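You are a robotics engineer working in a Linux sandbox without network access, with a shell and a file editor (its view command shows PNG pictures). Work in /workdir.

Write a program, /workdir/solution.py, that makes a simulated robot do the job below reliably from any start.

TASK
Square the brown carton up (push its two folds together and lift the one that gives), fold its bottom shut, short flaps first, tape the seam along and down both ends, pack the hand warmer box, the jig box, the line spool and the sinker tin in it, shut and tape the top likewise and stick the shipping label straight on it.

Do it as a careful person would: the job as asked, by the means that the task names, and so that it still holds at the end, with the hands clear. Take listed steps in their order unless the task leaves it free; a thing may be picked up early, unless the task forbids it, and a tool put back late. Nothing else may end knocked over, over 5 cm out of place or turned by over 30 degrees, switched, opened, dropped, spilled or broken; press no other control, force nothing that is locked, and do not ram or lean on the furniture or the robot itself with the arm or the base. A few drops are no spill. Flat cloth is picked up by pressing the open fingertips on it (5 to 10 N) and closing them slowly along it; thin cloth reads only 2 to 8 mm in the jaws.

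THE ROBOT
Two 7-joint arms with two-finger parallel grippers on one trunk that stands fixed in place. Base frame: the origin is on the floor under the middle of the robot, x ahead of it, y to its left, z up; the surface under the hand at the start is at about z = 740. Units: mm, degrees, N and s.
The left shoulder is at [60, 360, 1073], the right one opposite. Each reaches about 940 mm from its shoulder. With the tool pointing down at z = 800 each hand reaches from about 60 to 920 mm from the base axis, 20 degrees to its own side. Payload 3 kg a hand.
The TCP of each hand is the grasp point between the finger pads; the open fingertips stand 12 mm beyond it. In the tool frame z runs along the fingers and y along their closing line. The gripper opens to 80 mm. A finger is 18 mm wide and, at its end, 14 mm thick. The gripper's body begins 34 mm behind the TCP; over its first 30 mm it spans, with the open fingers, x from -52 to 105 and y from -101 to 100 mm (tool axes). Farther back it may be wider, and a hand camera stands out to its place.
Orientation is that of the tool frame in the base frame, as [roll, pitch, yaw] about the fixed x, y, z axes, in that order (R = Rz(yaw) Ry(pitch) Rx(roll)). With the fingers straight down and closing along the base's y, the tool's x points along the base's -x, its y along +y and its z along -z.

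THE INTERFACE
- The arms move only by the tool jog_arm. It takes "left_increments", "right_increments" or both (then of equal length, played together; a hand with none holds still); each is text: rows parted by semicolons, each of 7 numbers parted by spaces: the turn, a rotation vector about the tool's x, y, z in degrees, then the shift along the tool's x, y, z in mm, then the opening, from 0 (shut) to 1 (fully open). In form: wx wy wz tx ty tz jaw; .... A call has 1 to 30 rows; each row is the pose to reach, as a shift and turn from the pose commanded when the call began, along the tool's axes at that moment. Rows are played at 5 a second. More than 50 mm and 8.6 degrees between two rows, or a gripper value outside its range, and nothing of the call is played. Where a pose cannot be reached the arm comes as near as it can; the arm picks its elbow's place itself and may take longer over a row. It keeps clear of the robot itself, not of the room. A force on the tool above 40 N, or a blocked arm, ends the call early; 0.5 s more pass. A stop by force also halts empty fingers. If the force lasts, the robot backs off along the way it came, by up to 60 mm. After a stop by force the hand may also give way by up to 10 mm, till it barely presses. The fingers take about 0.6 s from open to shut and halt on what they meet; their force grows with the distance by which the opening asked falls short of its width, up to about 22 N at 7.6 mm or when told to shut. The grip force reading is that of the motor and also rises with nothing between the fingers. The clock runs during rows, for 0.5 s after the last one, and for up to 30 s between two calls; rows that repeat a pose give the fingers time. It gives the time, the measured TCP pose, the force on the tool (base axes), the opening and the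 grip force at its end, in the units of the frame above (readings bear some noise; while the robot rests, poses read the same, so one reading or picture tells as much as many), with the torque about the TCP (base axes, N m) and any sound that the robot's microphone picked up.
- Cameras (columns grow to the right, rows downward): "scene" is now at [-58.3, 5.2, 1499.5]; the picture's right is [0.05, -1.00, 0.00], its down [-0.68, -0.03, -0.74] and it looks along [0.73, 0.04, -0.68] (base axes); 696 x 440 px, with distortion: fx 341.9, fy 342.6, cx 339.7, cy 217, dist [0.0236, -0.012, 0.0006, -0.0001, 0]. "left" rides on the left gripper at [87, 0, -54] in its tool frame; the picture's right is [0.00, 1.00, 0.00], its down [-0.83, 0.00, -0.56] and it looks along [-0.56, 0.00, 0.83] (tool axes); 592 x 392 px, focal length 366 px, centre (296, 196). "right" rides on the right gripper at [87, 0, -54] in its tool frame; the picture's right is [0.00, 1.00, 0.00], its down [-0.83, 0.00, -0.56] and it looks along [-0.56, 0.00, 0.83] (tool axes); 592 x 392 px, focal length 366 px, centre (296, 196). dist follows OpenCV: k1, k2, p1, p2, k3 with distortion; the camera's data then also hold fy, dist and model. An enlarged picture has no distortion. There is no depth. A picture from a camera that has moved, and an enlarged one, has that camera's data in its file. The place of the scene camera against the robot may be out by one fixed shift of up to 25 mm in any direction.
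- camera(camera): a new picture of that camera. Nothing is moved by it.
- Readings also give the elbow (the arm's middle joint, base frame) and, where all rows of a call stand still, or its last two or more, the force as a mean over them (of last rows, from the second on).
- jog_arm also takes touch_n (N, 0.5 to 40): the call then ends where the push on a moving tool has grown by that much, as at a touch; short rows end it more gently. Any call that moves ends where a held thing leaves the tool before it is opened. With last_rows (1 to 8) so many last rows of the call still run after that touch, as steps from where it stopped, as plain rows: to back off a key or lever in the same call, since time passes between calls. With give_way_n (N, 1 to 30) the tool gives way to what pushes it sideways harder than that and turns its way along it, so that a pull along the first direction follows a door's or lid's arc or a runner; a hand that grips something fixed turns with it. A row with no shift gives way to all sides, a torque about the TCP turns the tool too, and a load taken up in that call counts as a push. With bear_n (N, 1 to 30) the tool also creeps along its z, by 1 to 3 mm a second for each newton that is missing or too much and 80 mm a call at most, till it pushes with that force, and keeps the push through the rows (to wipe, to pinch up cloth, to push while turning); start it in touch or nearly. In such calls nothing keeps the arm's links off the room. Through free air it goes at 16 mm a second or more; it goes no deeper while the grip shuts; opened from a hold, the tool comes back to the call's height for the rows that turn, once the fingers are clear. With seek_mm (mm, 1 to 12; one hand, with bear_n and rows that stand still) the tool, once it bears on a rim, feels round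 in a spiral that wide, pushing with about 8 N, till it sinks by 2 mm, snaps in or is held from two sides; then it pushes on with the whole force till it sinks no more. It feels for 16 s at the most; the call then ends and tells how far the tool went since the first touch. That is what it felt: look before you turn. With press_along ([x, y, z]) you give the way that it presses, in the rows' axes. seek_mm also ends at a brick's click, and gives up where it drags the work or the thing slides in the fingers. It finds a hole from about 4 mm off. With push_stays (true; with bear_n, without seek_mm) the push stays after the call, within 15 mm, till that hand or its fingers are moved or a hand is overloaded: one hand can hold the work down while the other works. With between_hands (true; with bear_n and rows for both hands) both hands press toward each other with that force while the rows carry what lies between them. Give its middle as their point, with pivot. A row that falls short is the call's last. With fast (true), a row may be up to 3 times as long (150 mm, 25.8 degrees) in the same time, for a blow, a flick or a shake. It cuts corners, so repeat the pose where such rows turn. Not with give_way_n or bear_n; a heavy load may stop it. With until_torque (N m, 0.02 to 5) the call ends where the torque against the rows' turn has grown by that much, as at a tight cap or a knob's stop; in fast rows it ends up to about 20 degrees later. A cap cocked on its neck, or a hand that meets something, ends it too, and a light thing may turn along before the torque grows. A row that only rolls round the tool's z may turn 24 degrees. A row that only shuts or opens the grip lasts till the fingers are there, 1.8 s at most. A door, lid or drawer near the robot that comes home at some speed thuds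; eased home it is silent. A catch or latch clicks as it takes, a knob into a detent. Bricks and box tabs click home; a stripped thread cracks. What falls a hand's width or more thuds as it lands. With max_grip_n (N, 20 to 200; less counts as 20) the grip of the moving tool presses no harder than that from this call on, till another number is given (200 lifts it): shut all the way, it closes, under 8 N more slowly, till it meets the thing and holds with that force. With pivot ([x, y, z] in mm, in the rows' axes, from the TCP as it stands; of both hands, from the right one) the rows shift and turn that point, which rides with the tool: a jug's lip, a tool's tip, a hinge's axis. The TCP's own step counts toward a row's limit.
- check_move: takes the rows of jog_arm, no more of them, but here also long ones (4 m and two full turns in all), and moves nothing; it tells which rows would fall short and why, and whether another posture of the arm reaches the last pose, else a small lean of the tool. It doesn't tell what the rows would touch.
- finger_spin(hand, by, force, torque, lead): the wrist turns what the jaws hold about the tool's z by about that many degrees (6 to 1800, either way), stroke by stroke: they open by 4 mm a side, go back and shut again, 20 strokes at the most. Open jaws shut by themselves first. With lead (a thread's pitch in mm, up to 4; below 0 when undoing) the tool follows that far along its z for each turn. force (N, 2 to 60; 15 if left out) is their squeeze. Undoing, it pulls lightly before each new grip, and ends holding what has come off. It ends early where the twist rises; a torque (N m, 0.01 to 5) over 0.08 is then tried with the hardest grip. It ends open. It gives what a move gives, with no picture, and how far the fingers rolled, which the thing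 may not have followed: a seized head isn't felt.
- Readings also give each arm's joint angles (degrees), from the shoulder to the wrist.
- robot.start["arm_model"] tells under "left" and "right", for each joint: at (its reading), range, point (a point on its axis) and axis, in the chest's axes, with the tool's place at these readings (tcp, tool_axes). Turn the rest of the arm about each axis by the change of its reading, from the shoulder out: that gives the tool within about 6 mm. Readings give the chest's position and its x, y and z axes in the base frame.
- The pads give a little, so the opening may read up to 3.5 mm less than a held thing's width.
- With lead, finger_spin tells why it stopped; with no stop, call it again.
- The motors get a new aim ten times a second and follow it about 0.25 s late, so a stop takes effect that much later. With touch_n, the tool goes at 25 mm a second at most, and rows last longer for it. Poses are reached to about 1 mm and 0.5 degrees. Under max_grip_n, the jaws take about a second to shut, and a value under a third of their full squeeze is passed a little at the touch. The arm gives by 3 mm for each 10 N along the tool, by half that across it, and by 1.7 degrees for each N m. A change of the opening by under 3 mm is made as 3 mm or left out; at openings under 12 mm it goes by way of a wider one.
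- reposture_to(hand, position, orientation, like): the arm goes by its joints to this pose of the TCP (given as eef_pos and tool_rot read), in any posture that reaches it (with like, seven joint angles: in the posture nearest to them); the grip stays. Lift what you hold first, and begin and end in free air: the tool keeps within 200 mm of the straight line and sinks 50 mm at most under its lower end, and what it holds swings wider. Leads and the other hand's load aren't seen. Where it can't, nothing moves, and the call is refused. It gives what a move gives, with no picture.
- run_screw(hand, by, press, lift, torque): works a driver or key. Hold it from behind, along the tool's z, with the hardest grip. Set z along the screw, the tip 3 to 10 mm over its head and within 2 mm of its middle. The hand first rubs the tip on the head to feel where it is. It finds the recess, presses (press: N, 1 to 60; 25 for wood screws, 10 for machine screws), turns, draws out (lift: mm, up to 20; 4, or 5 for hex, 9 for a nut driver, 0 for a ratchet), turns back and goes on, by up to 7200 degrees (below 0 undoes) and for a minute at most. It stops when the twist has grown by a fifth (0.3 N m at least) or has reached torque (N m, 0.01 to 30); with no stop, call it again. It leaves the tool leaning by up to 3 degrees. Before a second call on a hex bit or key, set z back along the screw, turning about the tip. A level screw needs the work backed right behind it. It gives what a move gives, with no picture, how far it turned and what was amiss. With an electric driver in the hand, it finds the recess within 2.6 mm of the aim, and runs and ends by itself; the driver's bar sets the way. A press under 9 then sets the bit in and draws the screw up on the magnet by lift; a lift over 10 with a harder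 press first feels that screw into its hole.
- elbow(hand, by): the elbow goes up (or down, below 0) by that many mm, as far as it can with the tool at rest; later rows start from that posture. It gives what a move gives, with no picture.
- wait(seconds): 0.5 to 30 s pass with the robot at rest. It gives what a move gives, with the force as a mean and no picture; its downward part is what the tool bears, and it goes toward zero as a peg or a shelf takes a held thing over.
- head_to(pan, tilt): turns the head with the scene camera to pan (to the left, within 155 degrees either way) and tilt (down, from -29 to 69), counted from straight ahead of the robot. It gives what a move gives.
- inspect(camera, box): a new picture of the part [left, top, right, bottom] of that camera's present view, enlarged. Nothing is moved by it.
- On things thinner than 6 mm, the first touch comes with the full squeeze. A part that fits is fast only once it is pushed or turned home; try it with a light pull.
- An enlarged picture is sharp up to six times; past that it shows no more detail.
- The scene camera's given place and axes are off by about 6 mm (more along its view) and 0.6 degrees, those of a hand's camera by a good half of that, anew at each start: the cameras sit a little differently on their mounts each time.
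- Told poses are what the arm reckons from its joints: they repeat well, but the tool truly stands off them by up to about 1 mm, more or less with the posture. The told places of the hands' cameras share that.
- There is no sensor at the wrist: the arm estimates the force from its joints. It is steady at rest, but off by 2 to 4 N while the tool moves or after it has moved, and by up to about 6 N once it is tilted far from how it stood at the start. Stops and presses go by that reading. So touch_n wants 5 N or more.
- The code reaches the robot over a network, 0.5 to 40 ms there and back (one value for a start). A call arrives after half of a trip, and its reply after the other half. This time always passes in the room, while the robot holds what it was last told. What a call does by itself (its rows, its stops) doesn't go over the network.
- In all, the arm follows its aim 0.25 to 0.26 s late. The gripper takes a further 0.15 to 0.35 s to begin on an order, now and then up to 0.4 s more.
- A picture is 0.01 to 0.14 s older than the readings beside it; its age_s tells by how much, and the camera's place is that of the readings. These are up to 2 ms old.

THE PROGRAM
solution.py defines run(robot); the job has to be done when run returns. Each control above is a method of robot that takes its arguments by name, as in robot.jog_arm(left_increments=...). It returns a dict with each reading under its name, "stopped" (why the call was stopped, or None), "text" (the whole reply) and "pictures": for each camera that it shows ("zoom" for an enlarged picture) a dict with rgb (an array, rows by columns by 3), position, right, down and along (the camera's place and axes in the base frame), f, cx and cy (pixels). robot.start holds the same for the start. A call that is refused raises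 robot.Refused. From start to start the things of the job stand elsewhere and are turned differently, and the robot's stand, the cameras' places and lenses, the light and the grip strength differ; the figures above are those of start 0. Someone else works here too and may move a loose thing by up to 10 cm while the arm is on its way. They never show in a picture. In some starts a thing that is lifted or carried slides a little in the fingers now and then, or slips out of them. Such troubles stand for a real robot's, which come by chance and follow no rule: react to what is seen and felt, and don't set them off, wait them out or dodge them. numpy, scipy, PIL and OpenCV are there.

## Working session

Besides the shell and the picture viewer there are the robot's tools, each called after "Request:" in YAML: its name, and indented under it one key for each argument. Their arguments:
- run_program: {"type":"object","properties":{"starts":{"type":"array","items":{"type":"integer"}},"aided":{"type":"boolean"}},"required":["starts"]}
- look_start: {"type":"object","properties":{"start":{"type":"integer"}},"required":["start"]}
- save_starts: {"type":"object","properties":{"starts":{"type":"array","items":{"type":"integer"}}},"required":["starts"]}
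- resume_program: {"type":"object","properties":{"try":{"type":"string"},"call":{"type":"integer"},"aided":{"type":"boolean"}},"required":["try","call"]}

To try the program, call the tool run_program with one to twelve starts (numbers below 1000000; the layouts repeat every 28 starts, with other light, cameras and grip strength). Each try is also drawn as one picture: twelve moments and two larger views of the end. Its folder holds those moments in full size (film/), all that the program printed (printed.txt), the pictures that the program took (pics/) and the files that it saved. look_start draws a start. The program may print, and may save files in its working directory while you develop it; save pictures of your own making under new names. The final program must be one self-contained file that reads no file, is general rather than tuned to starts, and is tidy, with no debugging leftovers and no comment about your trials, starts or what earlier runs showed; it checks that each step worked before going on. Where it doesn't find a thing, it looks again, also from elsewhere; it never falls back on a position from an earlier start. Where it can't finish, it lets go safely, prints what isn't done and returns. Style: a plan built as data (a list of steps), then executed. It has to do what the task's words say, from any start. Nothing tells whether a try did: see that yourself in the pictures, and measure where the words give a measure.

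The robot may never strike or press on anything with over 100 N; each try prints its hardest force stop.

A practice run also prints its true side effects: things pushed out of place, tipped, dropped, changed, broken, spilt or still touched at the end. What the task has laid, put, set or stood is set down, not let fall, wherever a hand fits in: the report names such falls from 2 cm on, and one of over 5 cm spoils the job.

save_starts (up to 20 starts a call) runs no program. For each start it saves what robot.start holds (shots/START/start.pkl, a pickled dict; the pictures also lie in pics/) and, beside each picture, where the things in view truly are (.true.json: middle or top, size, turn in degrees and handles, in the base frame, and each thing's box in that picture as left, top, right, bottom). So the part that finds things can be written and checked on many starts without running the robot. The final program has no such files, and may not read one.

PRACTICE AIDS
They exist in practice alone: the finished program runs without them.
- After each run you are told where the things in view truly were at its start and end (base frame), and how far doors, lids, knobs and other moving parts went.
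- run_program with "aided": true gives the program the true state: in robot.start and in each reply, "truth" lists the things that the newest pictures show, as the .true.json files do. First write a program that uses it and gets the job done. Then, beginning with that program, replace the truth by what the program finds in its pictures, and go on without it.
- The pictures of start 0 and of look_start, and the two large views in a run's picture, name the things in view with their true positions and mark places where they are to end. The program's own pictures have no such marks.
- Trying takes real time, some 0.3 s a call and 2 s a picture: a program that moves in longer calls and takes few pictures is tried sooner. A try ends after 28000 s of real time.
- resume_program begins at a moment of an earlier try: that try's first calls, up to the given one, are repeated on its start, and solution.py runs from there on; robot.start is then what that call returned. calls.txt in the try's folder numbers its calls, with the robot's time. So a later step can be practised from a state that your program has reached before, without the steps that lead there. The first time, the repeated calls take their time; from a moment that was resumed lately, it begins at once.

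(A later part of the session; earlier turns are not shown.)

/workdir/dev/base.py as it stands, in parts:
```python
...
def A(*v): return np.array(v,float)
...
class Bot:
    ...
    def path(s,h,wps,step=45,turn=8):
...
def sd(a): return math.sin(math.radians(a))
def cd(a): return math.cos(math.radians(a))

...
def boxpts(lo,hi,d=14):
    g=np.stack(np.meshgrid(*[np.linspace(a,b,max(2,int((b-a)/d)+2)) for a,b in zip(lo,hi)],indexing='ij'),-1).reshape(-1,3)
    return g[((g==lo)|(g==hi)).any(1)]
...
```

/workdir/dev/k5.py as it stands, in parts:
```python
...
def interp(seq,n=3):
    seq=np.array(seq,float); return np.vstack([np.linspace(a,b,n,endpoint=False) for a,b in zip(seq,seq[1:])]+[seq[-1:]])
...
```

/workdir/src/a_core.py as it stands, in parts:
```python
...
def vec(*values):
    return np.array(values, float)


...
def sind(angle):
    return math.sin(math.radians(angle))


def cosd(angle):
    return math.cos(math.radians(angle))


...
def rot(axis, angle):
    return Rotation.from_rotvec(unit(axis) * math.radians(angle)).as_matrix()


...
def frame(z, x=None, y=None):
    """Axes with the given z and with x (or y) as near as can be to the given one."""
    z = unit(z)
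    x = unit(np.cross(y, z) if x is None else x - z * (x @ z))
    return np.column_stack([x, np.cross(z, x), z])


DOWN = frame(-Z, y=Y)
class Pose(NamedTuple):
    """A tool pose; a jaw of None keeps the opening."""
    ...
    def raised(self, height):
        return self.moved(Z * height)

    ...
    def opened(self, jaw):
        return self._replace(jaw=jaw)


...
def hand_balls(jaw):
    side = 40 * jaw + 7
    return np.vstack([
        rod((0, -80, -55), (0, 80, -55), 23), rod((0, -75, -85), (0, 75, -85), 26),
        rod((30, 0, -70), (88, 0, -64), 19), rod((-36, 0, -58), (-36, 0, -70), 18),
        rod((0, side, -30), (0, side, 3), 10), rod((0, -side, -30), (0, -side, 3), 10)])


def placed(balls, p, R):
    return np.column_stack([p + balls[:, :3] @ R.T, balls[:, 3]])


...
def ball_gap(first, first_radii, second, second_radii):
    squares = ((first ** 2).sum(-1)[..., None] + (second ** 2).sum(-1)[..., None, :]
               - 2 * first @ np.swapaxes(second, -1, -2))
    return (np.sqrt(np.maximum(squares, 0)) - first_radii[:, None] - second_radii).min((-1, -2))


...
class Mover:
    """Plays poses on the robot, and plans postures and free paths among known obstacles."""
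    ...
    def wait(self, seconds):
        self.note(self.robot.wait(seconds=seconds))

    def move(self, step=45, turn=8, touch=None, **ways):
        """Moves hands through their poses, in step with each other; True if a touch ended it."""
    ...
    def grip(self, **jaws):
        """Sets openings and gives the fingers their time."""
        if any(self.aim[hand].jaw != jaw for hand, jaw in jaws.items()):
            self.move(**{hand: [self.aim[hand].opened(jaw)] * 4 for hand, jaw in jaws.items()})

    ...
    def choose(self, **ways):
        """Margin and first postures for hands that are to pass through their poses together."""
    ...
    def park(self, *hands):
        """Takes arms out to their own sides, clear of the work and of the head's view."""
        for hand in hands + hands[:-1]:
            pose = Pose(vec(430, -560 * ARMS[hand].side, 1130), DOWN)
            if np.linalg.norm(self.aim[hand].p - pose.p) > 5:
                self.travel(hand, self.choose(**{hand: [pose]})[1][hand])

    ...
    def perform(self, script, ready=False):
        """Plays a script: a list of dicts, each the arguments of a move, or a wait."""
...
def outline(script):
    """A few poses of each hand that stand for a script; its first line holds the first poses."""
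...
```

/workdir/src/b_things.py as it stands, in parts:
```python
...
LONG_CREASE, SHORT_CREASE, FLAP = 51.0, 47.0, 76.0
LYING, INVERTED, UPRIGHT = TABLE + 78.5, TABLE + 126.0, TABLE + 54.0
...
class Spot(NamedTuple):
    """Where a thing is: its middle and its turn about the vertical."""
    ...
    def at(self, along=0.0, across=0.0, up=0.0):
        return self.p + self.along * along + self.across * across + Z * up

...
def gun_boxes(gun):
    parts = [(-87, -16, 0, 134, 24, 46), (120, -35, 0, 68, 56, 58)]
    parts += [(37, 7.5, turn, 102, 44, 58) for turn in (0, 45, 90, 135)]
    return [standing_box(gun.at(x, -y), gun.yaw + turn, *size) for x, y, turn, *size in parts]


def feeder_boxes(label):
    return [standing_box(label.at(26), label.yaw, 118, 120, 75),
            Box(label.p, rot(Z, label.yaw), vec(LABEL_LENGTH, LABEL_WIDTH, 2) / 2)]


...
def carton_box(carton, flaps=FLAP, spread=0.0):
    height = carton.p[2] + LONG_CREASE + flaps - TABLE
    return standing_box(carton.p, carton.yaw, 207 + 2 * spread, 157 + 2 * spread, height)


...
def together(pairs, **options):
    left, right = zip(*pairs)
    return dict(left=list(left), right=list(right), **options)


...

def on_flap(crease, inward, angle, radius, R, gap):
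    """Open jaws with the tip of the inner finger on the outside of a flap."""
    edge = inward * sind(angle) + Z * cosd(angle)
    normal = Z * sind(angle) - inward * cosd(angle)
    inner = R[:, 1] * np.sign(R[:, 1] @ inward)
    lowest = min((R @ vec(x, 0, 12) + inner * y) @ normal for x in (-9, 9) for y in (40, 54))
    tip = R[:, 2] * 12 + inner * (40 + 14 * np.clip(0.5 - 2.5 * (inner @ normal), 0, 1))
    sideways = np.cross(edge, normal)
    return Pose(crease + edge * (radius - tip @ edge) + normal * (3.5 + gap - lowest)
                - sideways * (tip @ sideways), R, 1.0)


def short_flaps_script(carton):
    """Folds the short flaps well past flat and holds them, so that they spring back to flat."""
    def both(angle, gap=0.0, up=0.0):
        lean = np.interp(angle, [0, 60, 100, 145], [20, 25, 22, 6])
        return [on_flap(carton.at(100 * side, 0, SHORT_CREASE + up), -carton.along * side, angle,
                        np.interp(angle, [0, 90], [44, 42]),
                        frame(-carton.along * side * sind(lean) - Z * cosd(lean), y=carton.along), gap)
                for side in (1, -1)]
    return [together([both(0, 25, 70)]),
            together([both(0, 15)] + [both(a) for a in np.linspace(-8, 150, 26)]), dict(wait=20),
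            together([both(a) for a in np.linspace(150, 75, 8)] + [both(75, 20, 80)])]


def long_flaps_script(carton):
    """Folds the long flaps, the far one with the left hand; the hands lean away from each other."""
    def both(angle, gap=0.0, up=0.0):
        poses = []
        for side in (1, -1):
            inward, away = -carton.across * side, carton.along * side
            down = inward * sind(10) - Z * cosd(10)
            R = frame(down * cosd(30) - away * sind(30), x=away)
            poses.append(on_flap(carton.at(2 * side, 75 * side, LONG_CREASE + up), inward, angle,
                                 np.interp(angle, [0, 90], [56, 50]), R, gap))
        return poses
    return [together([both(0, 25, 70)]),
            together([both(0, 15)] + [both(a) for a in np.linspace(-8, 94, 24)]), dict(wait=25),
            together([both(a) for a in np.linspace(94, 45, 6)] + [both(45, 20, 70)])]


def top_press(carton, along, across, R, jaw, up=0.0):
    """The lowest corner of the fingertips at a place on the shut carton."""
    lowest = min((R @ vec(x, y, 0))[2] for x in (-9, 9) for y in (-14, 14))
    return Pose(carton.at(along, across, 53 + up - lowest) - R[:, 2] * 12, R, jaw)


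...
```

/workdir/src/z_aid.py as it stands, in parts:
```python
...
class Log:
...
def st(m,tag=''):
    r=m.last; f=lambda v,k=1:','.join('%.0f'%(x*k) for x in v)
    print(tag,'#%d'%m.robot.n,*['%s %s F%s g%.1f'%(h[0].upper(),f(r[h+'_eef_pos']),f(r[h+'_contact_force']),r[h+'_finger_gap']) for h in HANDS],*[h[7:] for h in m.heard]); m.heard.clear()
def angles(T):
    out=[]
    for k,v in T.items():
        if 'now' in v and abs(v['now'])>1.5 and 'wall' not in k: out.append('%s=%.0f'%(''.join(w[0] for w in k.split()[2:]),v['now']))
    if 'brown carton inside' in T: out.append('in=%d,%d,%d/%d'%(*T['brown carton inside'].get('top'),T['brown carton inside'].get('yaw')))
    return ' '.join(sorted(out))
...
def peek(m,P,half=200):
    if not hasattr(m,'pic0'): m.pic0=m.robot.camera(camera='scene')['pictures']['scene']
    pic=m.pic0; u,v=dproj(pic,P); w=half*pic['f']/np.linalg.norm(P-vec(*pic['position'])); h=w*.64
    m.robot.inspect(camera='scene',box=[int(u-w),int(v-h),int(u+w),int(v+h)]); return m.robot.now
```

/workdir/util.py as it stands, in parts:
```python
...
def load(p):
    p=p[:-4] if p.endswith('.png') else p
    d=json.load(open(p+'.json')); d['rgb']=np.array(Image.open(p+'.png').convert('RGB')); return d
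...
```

View /workdir/runs/047_start6/film.png

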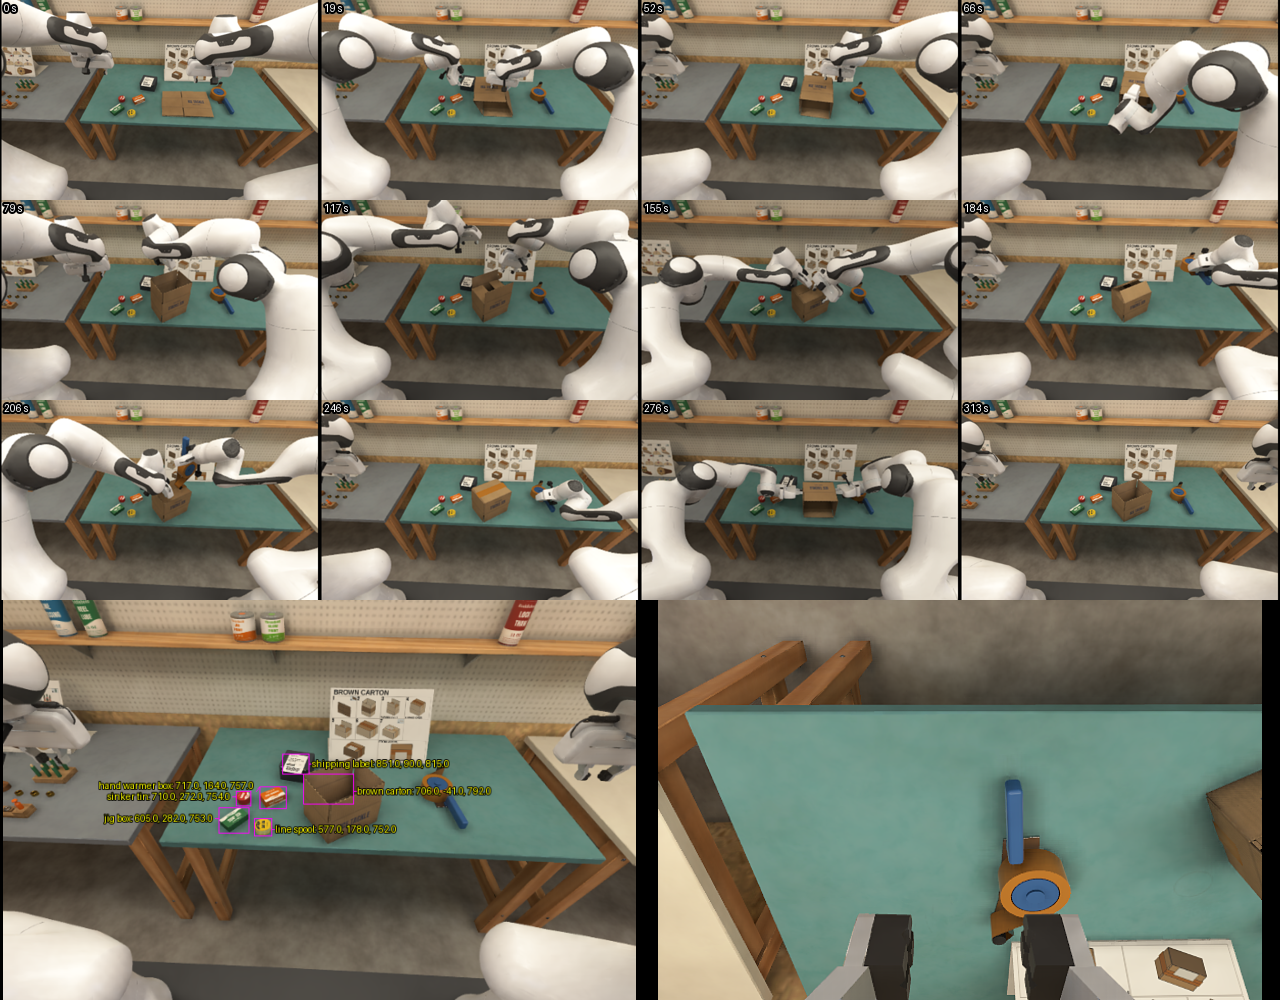

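```bash
cd /workdir; tail -1 runs/047_start6/calls.txt; grep -c . runs/047_start6/log.txt; grep -o " d[0-9]* " runs/047_start6/log.txt | sort | uniq -c | sort -k2 -V | tail -4; grep "#" runs/047_start6/log.txt | head; awk '$1>=97 && $1<=110' runs/047_start6/log.txt | grep jog | sed 's/ q[-0-9,]*//g' | cut -c1-140
```

```text
132 312.6 s inspect
132
      1  d6 
      1  d7 
      1  d8 
      1  d12 
102 t269 jog l1 r1 | L 536,24,877 F1,3,-1 g32 R 694,-214,878 F1,1,0 g32 | 
103 t270 jog l3 r3 | L 548,8,878 F0,3,-0 g32 R 684,-196,878 F3,-1,-1 g32 | 
104 t272 jog l4 r4 | L 552,2,877 F-8,14,4 g32 R 680,-193,878 F10,-9,1 g32 | 
105 t272 jog l2 r2 | L 552,2,890 F-6,12,-2 g32 R 680,-192,894 F8,-7,-0 g32 | 
106 t276 jog l16 r16 | L 689,-14,860 F-1,13,1 g32 R 697,-247,862 F4,-8,-1 g32 | 
107 t278 jog l4 r4 | L 690,-15,848 F-1,14,6 g32 R 698,-248,848 F5,-9,2 g32 | 
108 t279 jog l4 r4 | L 688,-3,846 F-0,4,-1 g32 R 696,-258,848 F1,2,-1 g32 | 
109 t280 jog l4 r4 | L 686,33,975 F-1,2,-1 g32 R 698,-294,977 F1,1,-1 g32 | 
```

```bash
cd /workdir; cat > src/x3.py <<'E'
def spread_script(carton,out,half,crease,top,hold,lean,flip=(1,1)):
    def both(angle,gap=0.0,up=0.0):
        poses=[]
        for side,cam in zip((1,-1),flip):
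            o=out*side; R=frame(-Z*cosd(lean)-o*sind(lean),x=o*cam)
            edge,normal=o*sind(angle)+Z*cosd(angle),Z*sind(angle)-o*cosd(angle)
            poses.append(Pose(carton.at(up=crease+up)+o*half+edge*56+normal*gap-R@vec(9*cam,0,12),R,0.0))
        return poses
    return [together([both(0,14,70)]),together([both(0,14)],step=20),together([both(a) for a in np.linspace(-5,top,14)]),dict(wait=hold),together([both(a) for a in np.linspace(top,15,6)]+[both(15,10,80)])]
def run(robot):
    m=Mover(Log(robot)); c=Spot(vec(641,-82,UPRIGHT),122); gun=Spot(vec(749,-461,769),6)
    m.obstacles={'feeder':feeder_boxes(Spot(vec(851,89,815),-10)),'carton':[carton_box(c)],'gun':gun_boxes(gun)}
    g=Pose(vec(710,272,768-9+12),rot(Z,60)@DOWN,1.0)
    m.perform([dict(left=[g.raised(150)]),dict(left=[g.raised(20)]),dict(left=[g],step=6),dict(left=[g.opened(0)]*4),dict(left=[g.raised(40).opened(0),g.raised(230).opened(0)],step=25)]); st(m,'tin')
    d=Pose(c.at(0,0,923+3-34-UPRIGHT),g.R,0.0)
    m.move(left=[d.raised(110),d],step=25); m.grip(left=0.8); m.wait(1); st(m,'drop'); m.move(left=[d.raised(100).opened(0.8)])
    s=spread_script(c,c.along,100,SHORT_CREASE,75,10,12); print(m.choose(**outline(s))[0])
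    m.perform(s[:3]); st(m,'fl'); m.perform(s[3:],True); m.obstacles['carton']=[carton_box(c,spread=40)]
    opts=[(m.choose(**outline(s))[0],s) for s in [spread_script(c,c.across,75,LONG_CREASE,75,10,l,f) for l,f in ((20,(1,1)),(28,(1,1)),(30,(-1,1)))]]; print([round(o[0]) for o in opts])
    s=max(opts,key=lambda o:o[0])[1]
    m.perform(s[:3]); st(m,'fl'); m.perform(s[3:],True); m.park('left','right')
    T=peek(m,c.p+Z*50); print(angles(T))
    m.wait(30); T=peek(m,c.p+Z*50); print(angles(T))
E
cat src/a_core.py src/b_things.py src/z_aid.py src/x3.py > solution.py
```

```text
(no output)
```

Request:
resume_program:
  try: "047_start6"
  call: 132
  aided: true

```text
start 6: the program crashed; ended at 364 s after 21 calls; force stops 0; side effects: parcel sinkers was dropped, not set down; sinker tin was let fall 11 cm into its place; picture: runs/048_start6/film.png
truly, at the start (base frame, mm): hand warmer box middle [706.0, 147.0, 757.0], turned -56.0 degrees; brown carton inside top [655.0, -125.0, 818.0], turned -90.0 degrees; jig box middle [605.0, 282.0, 753.0], turned 141.0 degrees; line spool middle [577.0, 178.0, 752.0], turned -171.0 degrees; sinker tin middle [710.0, 272.0, 754.0], turned -8.0 degrees; shipping label middle [851.0, 89.0, 815.0], turned -100.0 degrees; brown carton back bottom flap middle [611.0, -275.0, 751.0], turned to 0.0 degrees (shut 90.0, open 0.0); brown carton front bottom flap middle [611.0, -125.0, 742.0], turned to 0.0 degrees (shut 90.0, open 0.0); brown carton left bottom flap middle [615.0, -100.0, 748.0], turned to 0.0 degrees (shut 90.0, open 0.0); brown carton back wall middle [700.0, -275.0, 751.0], turned to 178.0 degrees (shut 90.0, open 0.0); brown carton left wall middle [700.0, -100.0, 748.0], turned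 to 2.0 degrees (shut 90.0, open 0.0); brown carton back top flap middle [789.0, -275.0, 751.0], turned to 0.0 degrees (shut 90.0, open 0.0); brown carton left top flap middle [785.0, -100.0, 748.0], turned to 0.0 degrees (shut 90.0, open 0.0); brown carton front top flap middle [789.0, -125.0, 742.0], turned to 0.0 degrees (shut 90.0, open 0.0); blue tape gun middle [749.0, -461.0, 769.0], turned 6.0 degrees
truly, at the end (base frame, mm): brown carton middle [706.0, -41.0, 792.0], turned -59.0 degrees; hand warmer box middle [717.0, 164.0, 757.0], turned -55.0 degrees; brown carton inside top [641.0, -81.0, 748.0], turned -59.0 degrees; jig box middle [605.0, 282.0, 753.0], turned 141.0 degrees; line spool middle [577.0, 178.0, 752.0], turned -171.0 degrees; sinker tin middle [640.0, -82.0, 758.0], turned -8.0 degrees; shipping label middle [851.0, 90.0, 815.0], turned -100.0 degrees; brown carton left top flap middle [574.0, 26.0, 867.0], turned to -42.4 degrees (shut 90.0, open 0.0); brown carton right top flap middle [709.0, -191.0, 868.0], turned to -41.8 degrees (shut 90.0, open 0.0); brown carton back top flap middle [578.0, -124.0, 881.0], turned to 0.6 degrees (shut 90.0, open 0.0); brown carton front top flap middle [707.0, -40.0, 881.0], turned to -1.2 degrees (shut 90.0, open 0.0); brown carton left wall middle [588.0, 4.0, 792.0], turned to 88.4 degrees (shut 90.0, open 0.0); brown carton right wall middle [695.0, -169.0, 792.0], turned to 88.4 degrees (shut 90.0, open 0.0); brown carton back wall middle [577.0, -124.0, 792.0], turned to 91.6 degrees (shut 90.0, open 0.0); brown carton left bottom flap middle [609.0, -28.0, 746.0], turned to 89.8 degrees (shut 90.0, open 0.0); brown carton right bottom flap middle [674.0, -137.0, 746.0], turned to 89.8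 degrees (shut 90.0, open 0.0)
truly, parts that move: brown carton back bottom flap turns from 90 (shut) to 0 (open) degrees: 0 at the start, -2.9 to 90.3 on the way, 90.1 at the end; brown carton front bottom flap turns from 90 (shut) to 0 (open) degrees: 0 at the start, 0 to 90.3 on the way, 90.2 at the end; brown carton left bottom flap turns from 90 (shut) to 0 (open) degrees: 0 at the start, 0 to 142 on the way, 89.8 at the end; brown carton back wall turns from 90 (shut) to 0 (open) degrees: 178 at the start, 45 to 178 on the way, 91.6 at the end; brown carton left wall turns from 90 (shut) to 0 (open) degrees: 2 at the start, 2 to 135.1 on the way, 88.4 at the end; brown carton back top flap turns from 90 (shut) to 0 (open) degrees: 0 at the start, -8.1 to 0.7 on the way, 0.6 at the end; brown carton left top flap turns from 90 (shut) to 0 (open) degrees: 0 at the start, -73.6 to 13.1 on the way, -42.4 at the end; brown carton front top flap turns from 90 (shut) to 0 (open) degrees: 0 at the start, -3 to 1.3 on the way, -1.2 at the end
tin #7 L 710,272,1001 F-1,0,-2 g48.3 R 431,-560,1130 F0,0,0 g32.2
drop #10 L 640,-82,892 F-0,2,-2 g64.4 R 431,-560,1130 F-1,1,-1 g32.2 thud
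38.65403395189738
fl #19 L 563,44,870 F2,3,5 g0.0 R 720,-208,872 F1,2,5 g0.0
Traceback (most recent call last):
  File "solution.py", line 882, in run
    opts=[(m.choose(**outline(s))[0],s) for s in [spread_script(c,c.across,75,LONG_CREASE,75,10,l,f) for l,f in ((20,(1,1)),(28,(1,1)),(30,(-1,1)))]]; print([round(o[0]) for o in opts])
                                                                                                                                                              ~~~~~^^^^^^
OverflowError: cannot convert float infinity to integer
```

```bash
cd /workdir; cat > src/x4.py <<'E'
def run(robot):
    m=Mover(Log(robot)); c=Spot(vec(641,-81,UPRIGHT),121); gun=Spot(vec(749,-461,769),6)
    m.obstacles={'feeder':feeder_boxes(Spot(vec(851,89,815),-10)),'carton':[carton_box(c,spread=30)],'gun':gun_boxes(gun)}
    def both(angle, gap=0.0, up=0.0):
        lean = np.interp(angle, [-45,0, 60, 100, 145], [30,20, 25, 22, 6])
        return [on_flap(c.at(100 * side, 0, SHORT_CREASE + up), -c.along * side, angle,
                        np.interp(angle, [-45,0, 90], [70,48, 42]),
                        frame(-c.along * side * sind(lean) - Z * cosd(lean), y=c.along), gap)
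                for side in (1, -1)]
    m.perform([together([both(-50,15,90)]),together([both(-50,15)]+[both(a) for a in np.linspace(-50,150,34)])]); st(m,'in')
    for k in range(2):
        m.wait(25); m.move(**together([both(a) for a in np.linspace(150,45,10)])); print(angles(peek(m,c.p+Z*50)))
        m.wait(15); print(angles(peek(m,c.p+Z*50)))
        if k==0: m.move(**together([both(a) for a in np.linspace(45,165,18)])); st(m,'in')
E
cat src/a_core.py src/b_things.py src/z_aid.py src/x4.py > solution.py; tail -1 runs/048_start6/calls.txt
```

```text
153 363.7 s jog_arm
```

Request:
resume_program:
  try: "048_start6"
  call: 153
  aided: true

```text
start 6: the program crashed; ended at 364 s after 0 calls; force stops 0; side effects: parcel sinkers was dropped, not set down; sinker tin was let fall 11 cm into its place; picture: runs/049_start6/film.png
truly, at the start (base frame, mm): hand warmer box middle [706.0, 147.0, 757.0], turned -56.0 degrees; brown carton inside top [655.0, -125.0, 818.0], turned -90.0 degrees; jig box middle [605.0, 282.0, 753.0], turned 141.0 degrees; line spool middle [577.0, 178.0, 752.0], turned -171.0 degrees; sinker tin middle [710.0, 272.0, 754.0], turned -8.0 degrees; shipping label middle [851.0, 89.0, 815.0], turned -100.0 degrees; brown carton back bottom flap middle [611.0, -275.0, 751.0], turned to 0.0 degrees (shut 90.0, open 0.0); brown carton front bottom flap middle [611.0, -125.0, 742.0], turned to 0.0 degrees (shut 90.0, open 0.0); brown carton left bottom flap middle [615.0, -100.0, 748.0], turned to 0.0 degrees (shut 90.0, open 0.0); brown carton back wall middle [700.0, -275.0, 751.0], turned to 178.0 degrees (shut 90.0, open 0.0); brown carton left wall middle [700.0, -100.0, 748.0], turned to 2.0 degrees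 (shut 90.0, open 0.0); brown carton back top flap middle [789.0, -275.0, 751.0], turned to 0.0 degrees (shut 90.0, open 0.0); brown carton left top flap middle [785.0, -100.0, 748.0], turned to 0.0 degrees (shut 90.0, open 0.0); brown carton front top flap middle [789.0, -125.0, 742.0], turned to 0.0 degrees (shut 90.0, open 0.0); blue tape gun middle [749.0, -461.0, 769.0], turned 6.0 degrees
truly, at the end (base frame, mm): brown carton middle [706.0, -41.0, 792.0], turned -59.0 degrees; hand warmer box middle [717.0, 164.0, 757.0], turned -55.0 degrees; brown carton inside top [641.0, -81.0, 748.0], turned -59.0 degrees; jig box middle [605.0, 282.0, 753.0], turned 141.0 degrees; line spool middle [577.0, 178.0, 752.0], turned -171.0 degrees; sinker tin middle [640.0, -82.0, 758.0], turned -8.0 degrees; shipping label middle [851.0, 90.0, 815.0], turned -100.0 degrees; brown carton left top flap middle [574.0, 26.0, 867.0], turned to -42.4 degrees (shut 90.0, open 0.0); brown carton right top flap middle [709.0, -191.0, 868.0], turned to -41.8 degrees (shut 90.0, open 0.0); brown carton back top flap middle [578.0, -124.0, 881.0], turned to 0.6 degrees (shut 90.0, open 0.0); brown carton front top flap middle [707.0, -40.0, 881.0], turned to -1.2 degrees (shut 90.0, open 0.0); brown carton left wall middle [588.0, 4.0, 792.0], turned to 88.4 degrees (shut 90.0, open 0.0); brown carton right wall middle [695.0, -169.0, 792.0], turned to 88.4 degrees (shut 90.0, open 0.0); brown carton back wall middle [577.0, -124.0, 792.0], turned to 91.6 degrees (shut 90.0, open 0.0); brown carton left bottom flap middle [609.0, -28.0, 746.0], turned to 89.8 degrees (shut 90.0, open 0.0); brown carton right bottom flap middle [674.0, -137.0, 746.0], turned to 89.8 degrees (shut 90.0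, open 0.0)
truly, parts that move: brown carton back bottom flap turns from 90 (shut) to 0 (open) degrees: 0 at the start, 0 to 0 on the way, 0 at the end; brown carton front bottom flap turns from 90 (shut) to 0 (open) degrees: 0 at the start, 0 to 90.2 on the way, 90.1 at the end; brown carton left bottom flap turns from 90 (shut) to 0 (open) degrees: 0 at the start, 0 to 89.8 on the way, 89.8 at the end; brown carton back wall turns from 90 (shut) to 0 (open) degrees: 178 at the start, 91.6 to 178 on the way, 91.6 at the end; brown carton left wall turns from 90 (shut) to 0 (open) degrees: 2 at the start, 2 to 88.4 on the way, 88.4 at the end; brown carton back top flap turns from 90 (shut) to 0 (open) degrees: 0 at the start, 0 to 0.6 on the way, 0.6 at the end; brown carton left top flap turns from 90 (shut) to 0 (open) degrees: 0 at the start, -73.6 to 1.1 on the way, -42.4 at the end; brown carton front top flap turns from 90 (shut) to 0 (open) degrees: 0 at the start, -1.2 to 0 on the way, -1.2 at the end
Traceback (most recent call last):
  File "solution.py", line 873, in run
    m.perform([together([both(-50,15,90)]),together([both(-50,15)]+[both(a) for a in np.linspace(-50,150,34)])]); st(m,'in')
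    ~~~~~~~~~^^^^^^^^^^^^^^^^^^^^^^^^^^^^^^^^^^^^^^^^^^^^^^^^^^^^^^^^^^^^^^^^^^^^^^^^^^^^^^^^^^^^^^^^^^^^^^^^^^^
  File "solution.py", line 536, in perform
    self.begin(**outline(script))
    ~~~~~~~~~~^^^^^^^^^^^^^^^^^^^
  File "solution.py", line 521, in begin
    raise Trouble("the poses are out of reach")
<run_path>.Trouble: the poses are out of reach
```

```bash
cd /workdir; cat > /tmp/k.py <<'E'
import sys; sys.path.insert(0,'/workdir/dev')
from base import *
from scipy.optimize import minimize
def hand(j):
    bs=[((-9,j,-6),(9,j+14,12)),((-9,-j-14,-6),(9,-j,12)),((-10,j,-34),(10,j+25,-6)),((-10,-j-25,-34),(10,-j,-6)),((-20,-101,-108),(20,101,-34)),((-52,-17,-82),(-20,17,-44)),((20,-15,-82),(105,15,-48))]
    P=np.vstack([boxpts(A(*lo),A(*hi),9) for lo,hi in bs])
    C=np.array([(44*cd(a),44*sd(a),z) for a in range(0,360,30) for z in (-108,-140,-170,-200)])
    return np.vstack([P,C])
H=hand(31)
def lowest(P,fs,fn,ff,gap=3):
    need=(7+gap-P[:,2])
    for d,fa,zc in ((np.abs(P[:,0])-100+gap,fs,101),(P[:,1]-75+gap,ff,106),(-P[:,1]-75+gap,fn,106)):
        h=np.where(d>0,zc+gap+np.minimum(d/math.tan(math.radians(fa)),76*cd(fa)),-1e9)
        need=np.maximum(need,h-P[:,2])
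    return need.max()
G=[(yaw,pitch,roll) for yaw in range(0,360,10) for pitch in range(-20,31,10) for roll in (-16,-8,0,8,16)]
HS=[]
for yaw,pitch,roll in G:
    R=rot(Z,yaw)@DOWN@rot(Y,pitch)@rot(X,0); Rr=rot(Z,yaw)@DOWN@rot(X,roll); R=Rr@rot(Y,pitch)
    HS.append(H@R.T-R@A(0,0,12)+Rr@A(0,0,9-13))   # item centre at the origin
for fs,fn,ff in ((2,50,2),(2,50,50),(2,70,70),(25,50,20),(42,50,20),(42,50,50),(55,55,55)):
    out=[]
    for s,f in ((0,0),(0,25),(0,-25),(0,-45),(28,0),(28,25),(28,-25),(28,-45),(55,0)):
        z=[lowest(h+A(s,f,0),fs,fn,ff)-13-7 for h in HS]; k=np.argmin([a+0.2*abs(g[2])+0.05*abs(g[1]) for a,g in zip(z,G)])
        out.append('%d(%d,%d,%d)'%(z[k],*G[k]))
    print(fs,fn,ff,' '.join(out))
E
python /tmp/k.py
```

```text
2 50 2 47(60,0,0) 70(240,30,16) 66(240,0,0) 76(50,10,16) 84(220,30,0) 86(110,0,16) 55(230,10,-16) 80(230,10,-16) 93(130,10,16)
2 50 50 45(50,0,0) 40(310,10,-8) 40(50,10,8) 68(120,30,-16) 60(30,0,0) 46(140,10,16) 46(220,10,-16) 78(140,30,-16) 67(0,-10,0)
2 70 70 42(50,0,0) 30(310,10,-8) 30(50,10,8) 68(120,30,-16) 48(330,0,0) 30(140,10,16) 30(220,10,-16) 76(30,10,16) 53(0,-10,0)
25 50 20 47(60,0,0) 42(90,0,0) 34(60,20,8) 46(270,-10,0) 36(100,10,16) 42(110,0,16) 38(100,20,16) 44(250,0,-16) 41(230,30,-16)
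42 50 20 42(90,10,0) 42(90,0,0) 32(60,20,8) 42(270,-10,0) 32(90,10,16) 41(100,0,16) 32(60,10,16) 40(270,-10,-16) 41(230,30,-16)
42 50 50 42(90,10,0) 32(300,20,-8) 32(60,20,8) 42(270,-10,0) 32(90,10,16) 32(300,10,-16) 32(60,10,16) 40(270,-10,-16) 41(130,30,16)
55 55 55 40(90,10,0) 31(300,20,-8) 31(60,20,8) 40(270,-10,0) 25(280,10,-16) 27(300,10,-16) 27(60,10,16) 32(80,20,16) 39(130,30,16)
```

```bash
cd /workdir; python - <<'E'
s=open('src/b_things.py').read()
a=s.index('def on_flap'); b=s.index('def top_press')
s=s[:a]+'''def on_flap(crease, inward, angle, radius, R, gap):
    """Open jaws with the inner finger on the outside of a flap; angles count inward."""
    edge = inward * sind(angle) + Z * cosd(angle)
    normal = Z * sind(angle) - inward * cosd(angle)
    inner = R[:, 1] * np.sign(R[:, 1] @ inward)
    reach = np.interp(angle, [-40, -10], [16, 0])
    lowest = min((R @ vec(x, 0, 12 - reach) + inner * y) @ normal for x in (-9, 9) for y in (40, 54))
    tip = R[:, 2] * (12 - reach) + inner * (40 + 14 * np.clip(0.5 - 2.5 * (inner @ normal), 0, 1))
    radius = np.interp(angle, [-25, 0], [FLAP, radius])
    sideways = np.cross(edge, normal)
    return Pose(crease + edge * (radius - tip @ edge) + normal * (3.5 + gap - lowest)
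                - sideways * (tip @ sideways), R, 1.0)


def short_flaps_script(carton, first=0.0):
    """Folds the short flaps well past flat and holds them, so that they spring back to flat."""
    def both(angle, gap=0.0, up=0.0):
        lean = np.interp(angle, [-40, 0, 60, 100, 145], [12, 20, 25, 22, 6])
        return [on_flap(carton.at(100 * side, 0, SHORT_CREASE + up), -carton.along * side, angle,
                        np.interp(angle, [0, 90], [44, 42]),
                        frame(-carton.along * side * sind(lean) - Z * cosd(lean), y=carton.along), gap)
                for side in (1, -1)]
    return [together([both(first, 20, 70)]),
            together([both(first, 15)] + [both(a) for a in np.arange(first - 6, 151, 6)]),
            dict(wait=20),
            together([both(a) for a in np.linspace(150, 75, 8)] + [both(75, 20, 80)])]


def leaning_apart(carton, side):
    """Tool axes over a long flap; the two hands lean away from each other along the seam."""
    down = -carton.across * side * sind(10) - Z * cosd(10)
    return frame(down * cosd(30) - carton.along * side * sind(30), x=carton.along * side)


def long_flaps_script(carton, first=0.0):
    """Folds the long flaps, the far one with the left hand."""
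    def both(angle, gap=0.0, up=0.0):
        return [on_flap(carton.at(2 * side, 75 * side, LONG_CREASE + up), -carton.across * side, angle,
                        np.interp(angle, [0, 90], [56, 50]), leaning_apart(carton, side), gap)
                for side in (1, -1)]
    return [together([both(first, 20, 70)]),
            together([both(first, 15)] + [both(a) for a in np.linspace(first - 6, 94, 26)]),
            dict(wait=25),
            together([both(a) for a in np.linspace(94, 45, 6)] + [both(45, 20, 70)])]


def spread_script(carton, long, most):
    """Bends a pair of flaps outward from inside, so that a hand can reach down between them."""
    def both(angle, gap=0.0, up=0.0):
        poses = []
        for side in (1, -1):
            if long:
                out, R = carton.across * side, leaning_apart(carton, side)
                apart = np.interp(angle, [0, 40], [16, 0])
                crease = carton.at(apart * side, 75 * side, LONG_CREASE + up)
            else:
                out, crease = carton.along * side, carton.at(100 * side, 0, SHORT_CREASE + up)
                R = frame(-Z * cosd(12) - out * sind(12), x=out)
            edge, normal = out * sind(angle) + Z * cosd(angle), Z * sind(angle) - out * cosd(angle)
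            lowest = min((R @ vec(x, y, 0)) @ normal for x in (-9, 9) for y in (-14, 14))
            poses.append(Pose(crease + edge * 56 + normal * (gap - lowest) - R[:, 2] * 12, R, 0.0))
        return poses
    return [together([both(0, 10, 70)]), together([both(0, 10)], step=20),
            together([both(a) for a in np.linspace(-5, most, 16)]), dict(wait=12),
            together([both(a) for a in np.linspace(most, 20, 6)] + [both(20, 0, 90)])]


'''+s[b:]
open('src/b_things.py','w').write(s)
E
cat > src/x4.py <<'E'
def run(robot):
    m=Mover(Log(robot)); c=Spot(vec(641,-81,UPRIGHT),121); gun=Spot(vec(749,-461,769),6)
    m.obstacles={'feeder':feeder_boxes(Spot(vec(851,89,815),-10)),'carton':[carton_box(c,56,30)],'gun':gun_boxes(gun)}
    def show(tag): st(m,tag); print('  ',angles(peek(m,c.p+Z*50)))
    s=spread_script(c,True,90); m.perform(s[:3]); st(m,'spread'); m.perform(s[3:],True); m.park('left','right'); show('spread')
    m.wait(30); show('later')
    s=short_flaps_script(c,-45); m.perform(s[:2]); st(m,'in'); m.perform(s[2:],True); m.park('left','right'); show('short')
    s=long_flaps_script(c,-55); m.perform(s[:2]); st(m,'in'); m.perform(s[2:],True); m.park('left','right'); show('long')
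E
cat src/a_core.py src/b_things.py src/z_aid.py src/x4.py > solution.py
cat > /tmp/k.py <<'E'
import sys,pickle,time
exec(open('/workdir/src/a_core.py').read()+open('/workdir/src/b_things.py').read())
class R: start=pickle.load(open('/workdir/shots/6/start.pkl','rb')); Refused=KeyError
m=Mover(R)
def mg(s):
    w=outline(s); g=min(ball_gap(placed(hand_balls(a.jaw),*a[:2])[:,:3],hand_balls(0)[:,3],placed(hand_balls(b.jaw),*b[:2])[:,:3],hand_balls(0)[:,3]) for a,b in zip(w['left'],w['right']))
    return '%3.0f/%2.0f'%(m.choose(**w)[0],g)
for W in ((520,-60),(641,-81),(690,-60),(520,-140),(690,-140)):
    print(W,*[' '.join(mg(s) for s in (spread_script(c,0,75),spread_script(c,1,90),short_flaps_script(c,-45),long_flaps_script(c,-55))) for c in [Spot(vec(*W,UPRIGHT),a) for a in (112,121,128)]],sep=' |')
E
python /tmp/k.py
```

```text
(520, -60) | 33/85  21/40  19/34   7/20 | 31/85  23/40  12/34  10/20 | 30/85  23/40   1/34  12/20
(641, -81) | 40/85  38/40  30/34   5/20 | 39/85  38/40  27/34  26/20 | 38/85  36/40  19/34  30/20
(690, -60) | 42/85  23/40  32/34 -inf/20 | 40/85  39/40  28/34 -inf/20 | 35/85  39/40  10/34  27/20
(520, -140) | 38/85  16/40  18/34   3/20 | 37/85  18/40   4/34   7/20 | 36/85  22/40   0/34  11/20
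(690, -140) | 45/85 -74/40  31/34 -inf/20 | 43/85  22/40  28/34 -inf/20 | 40/85  34/40  15/34  -0/20
```

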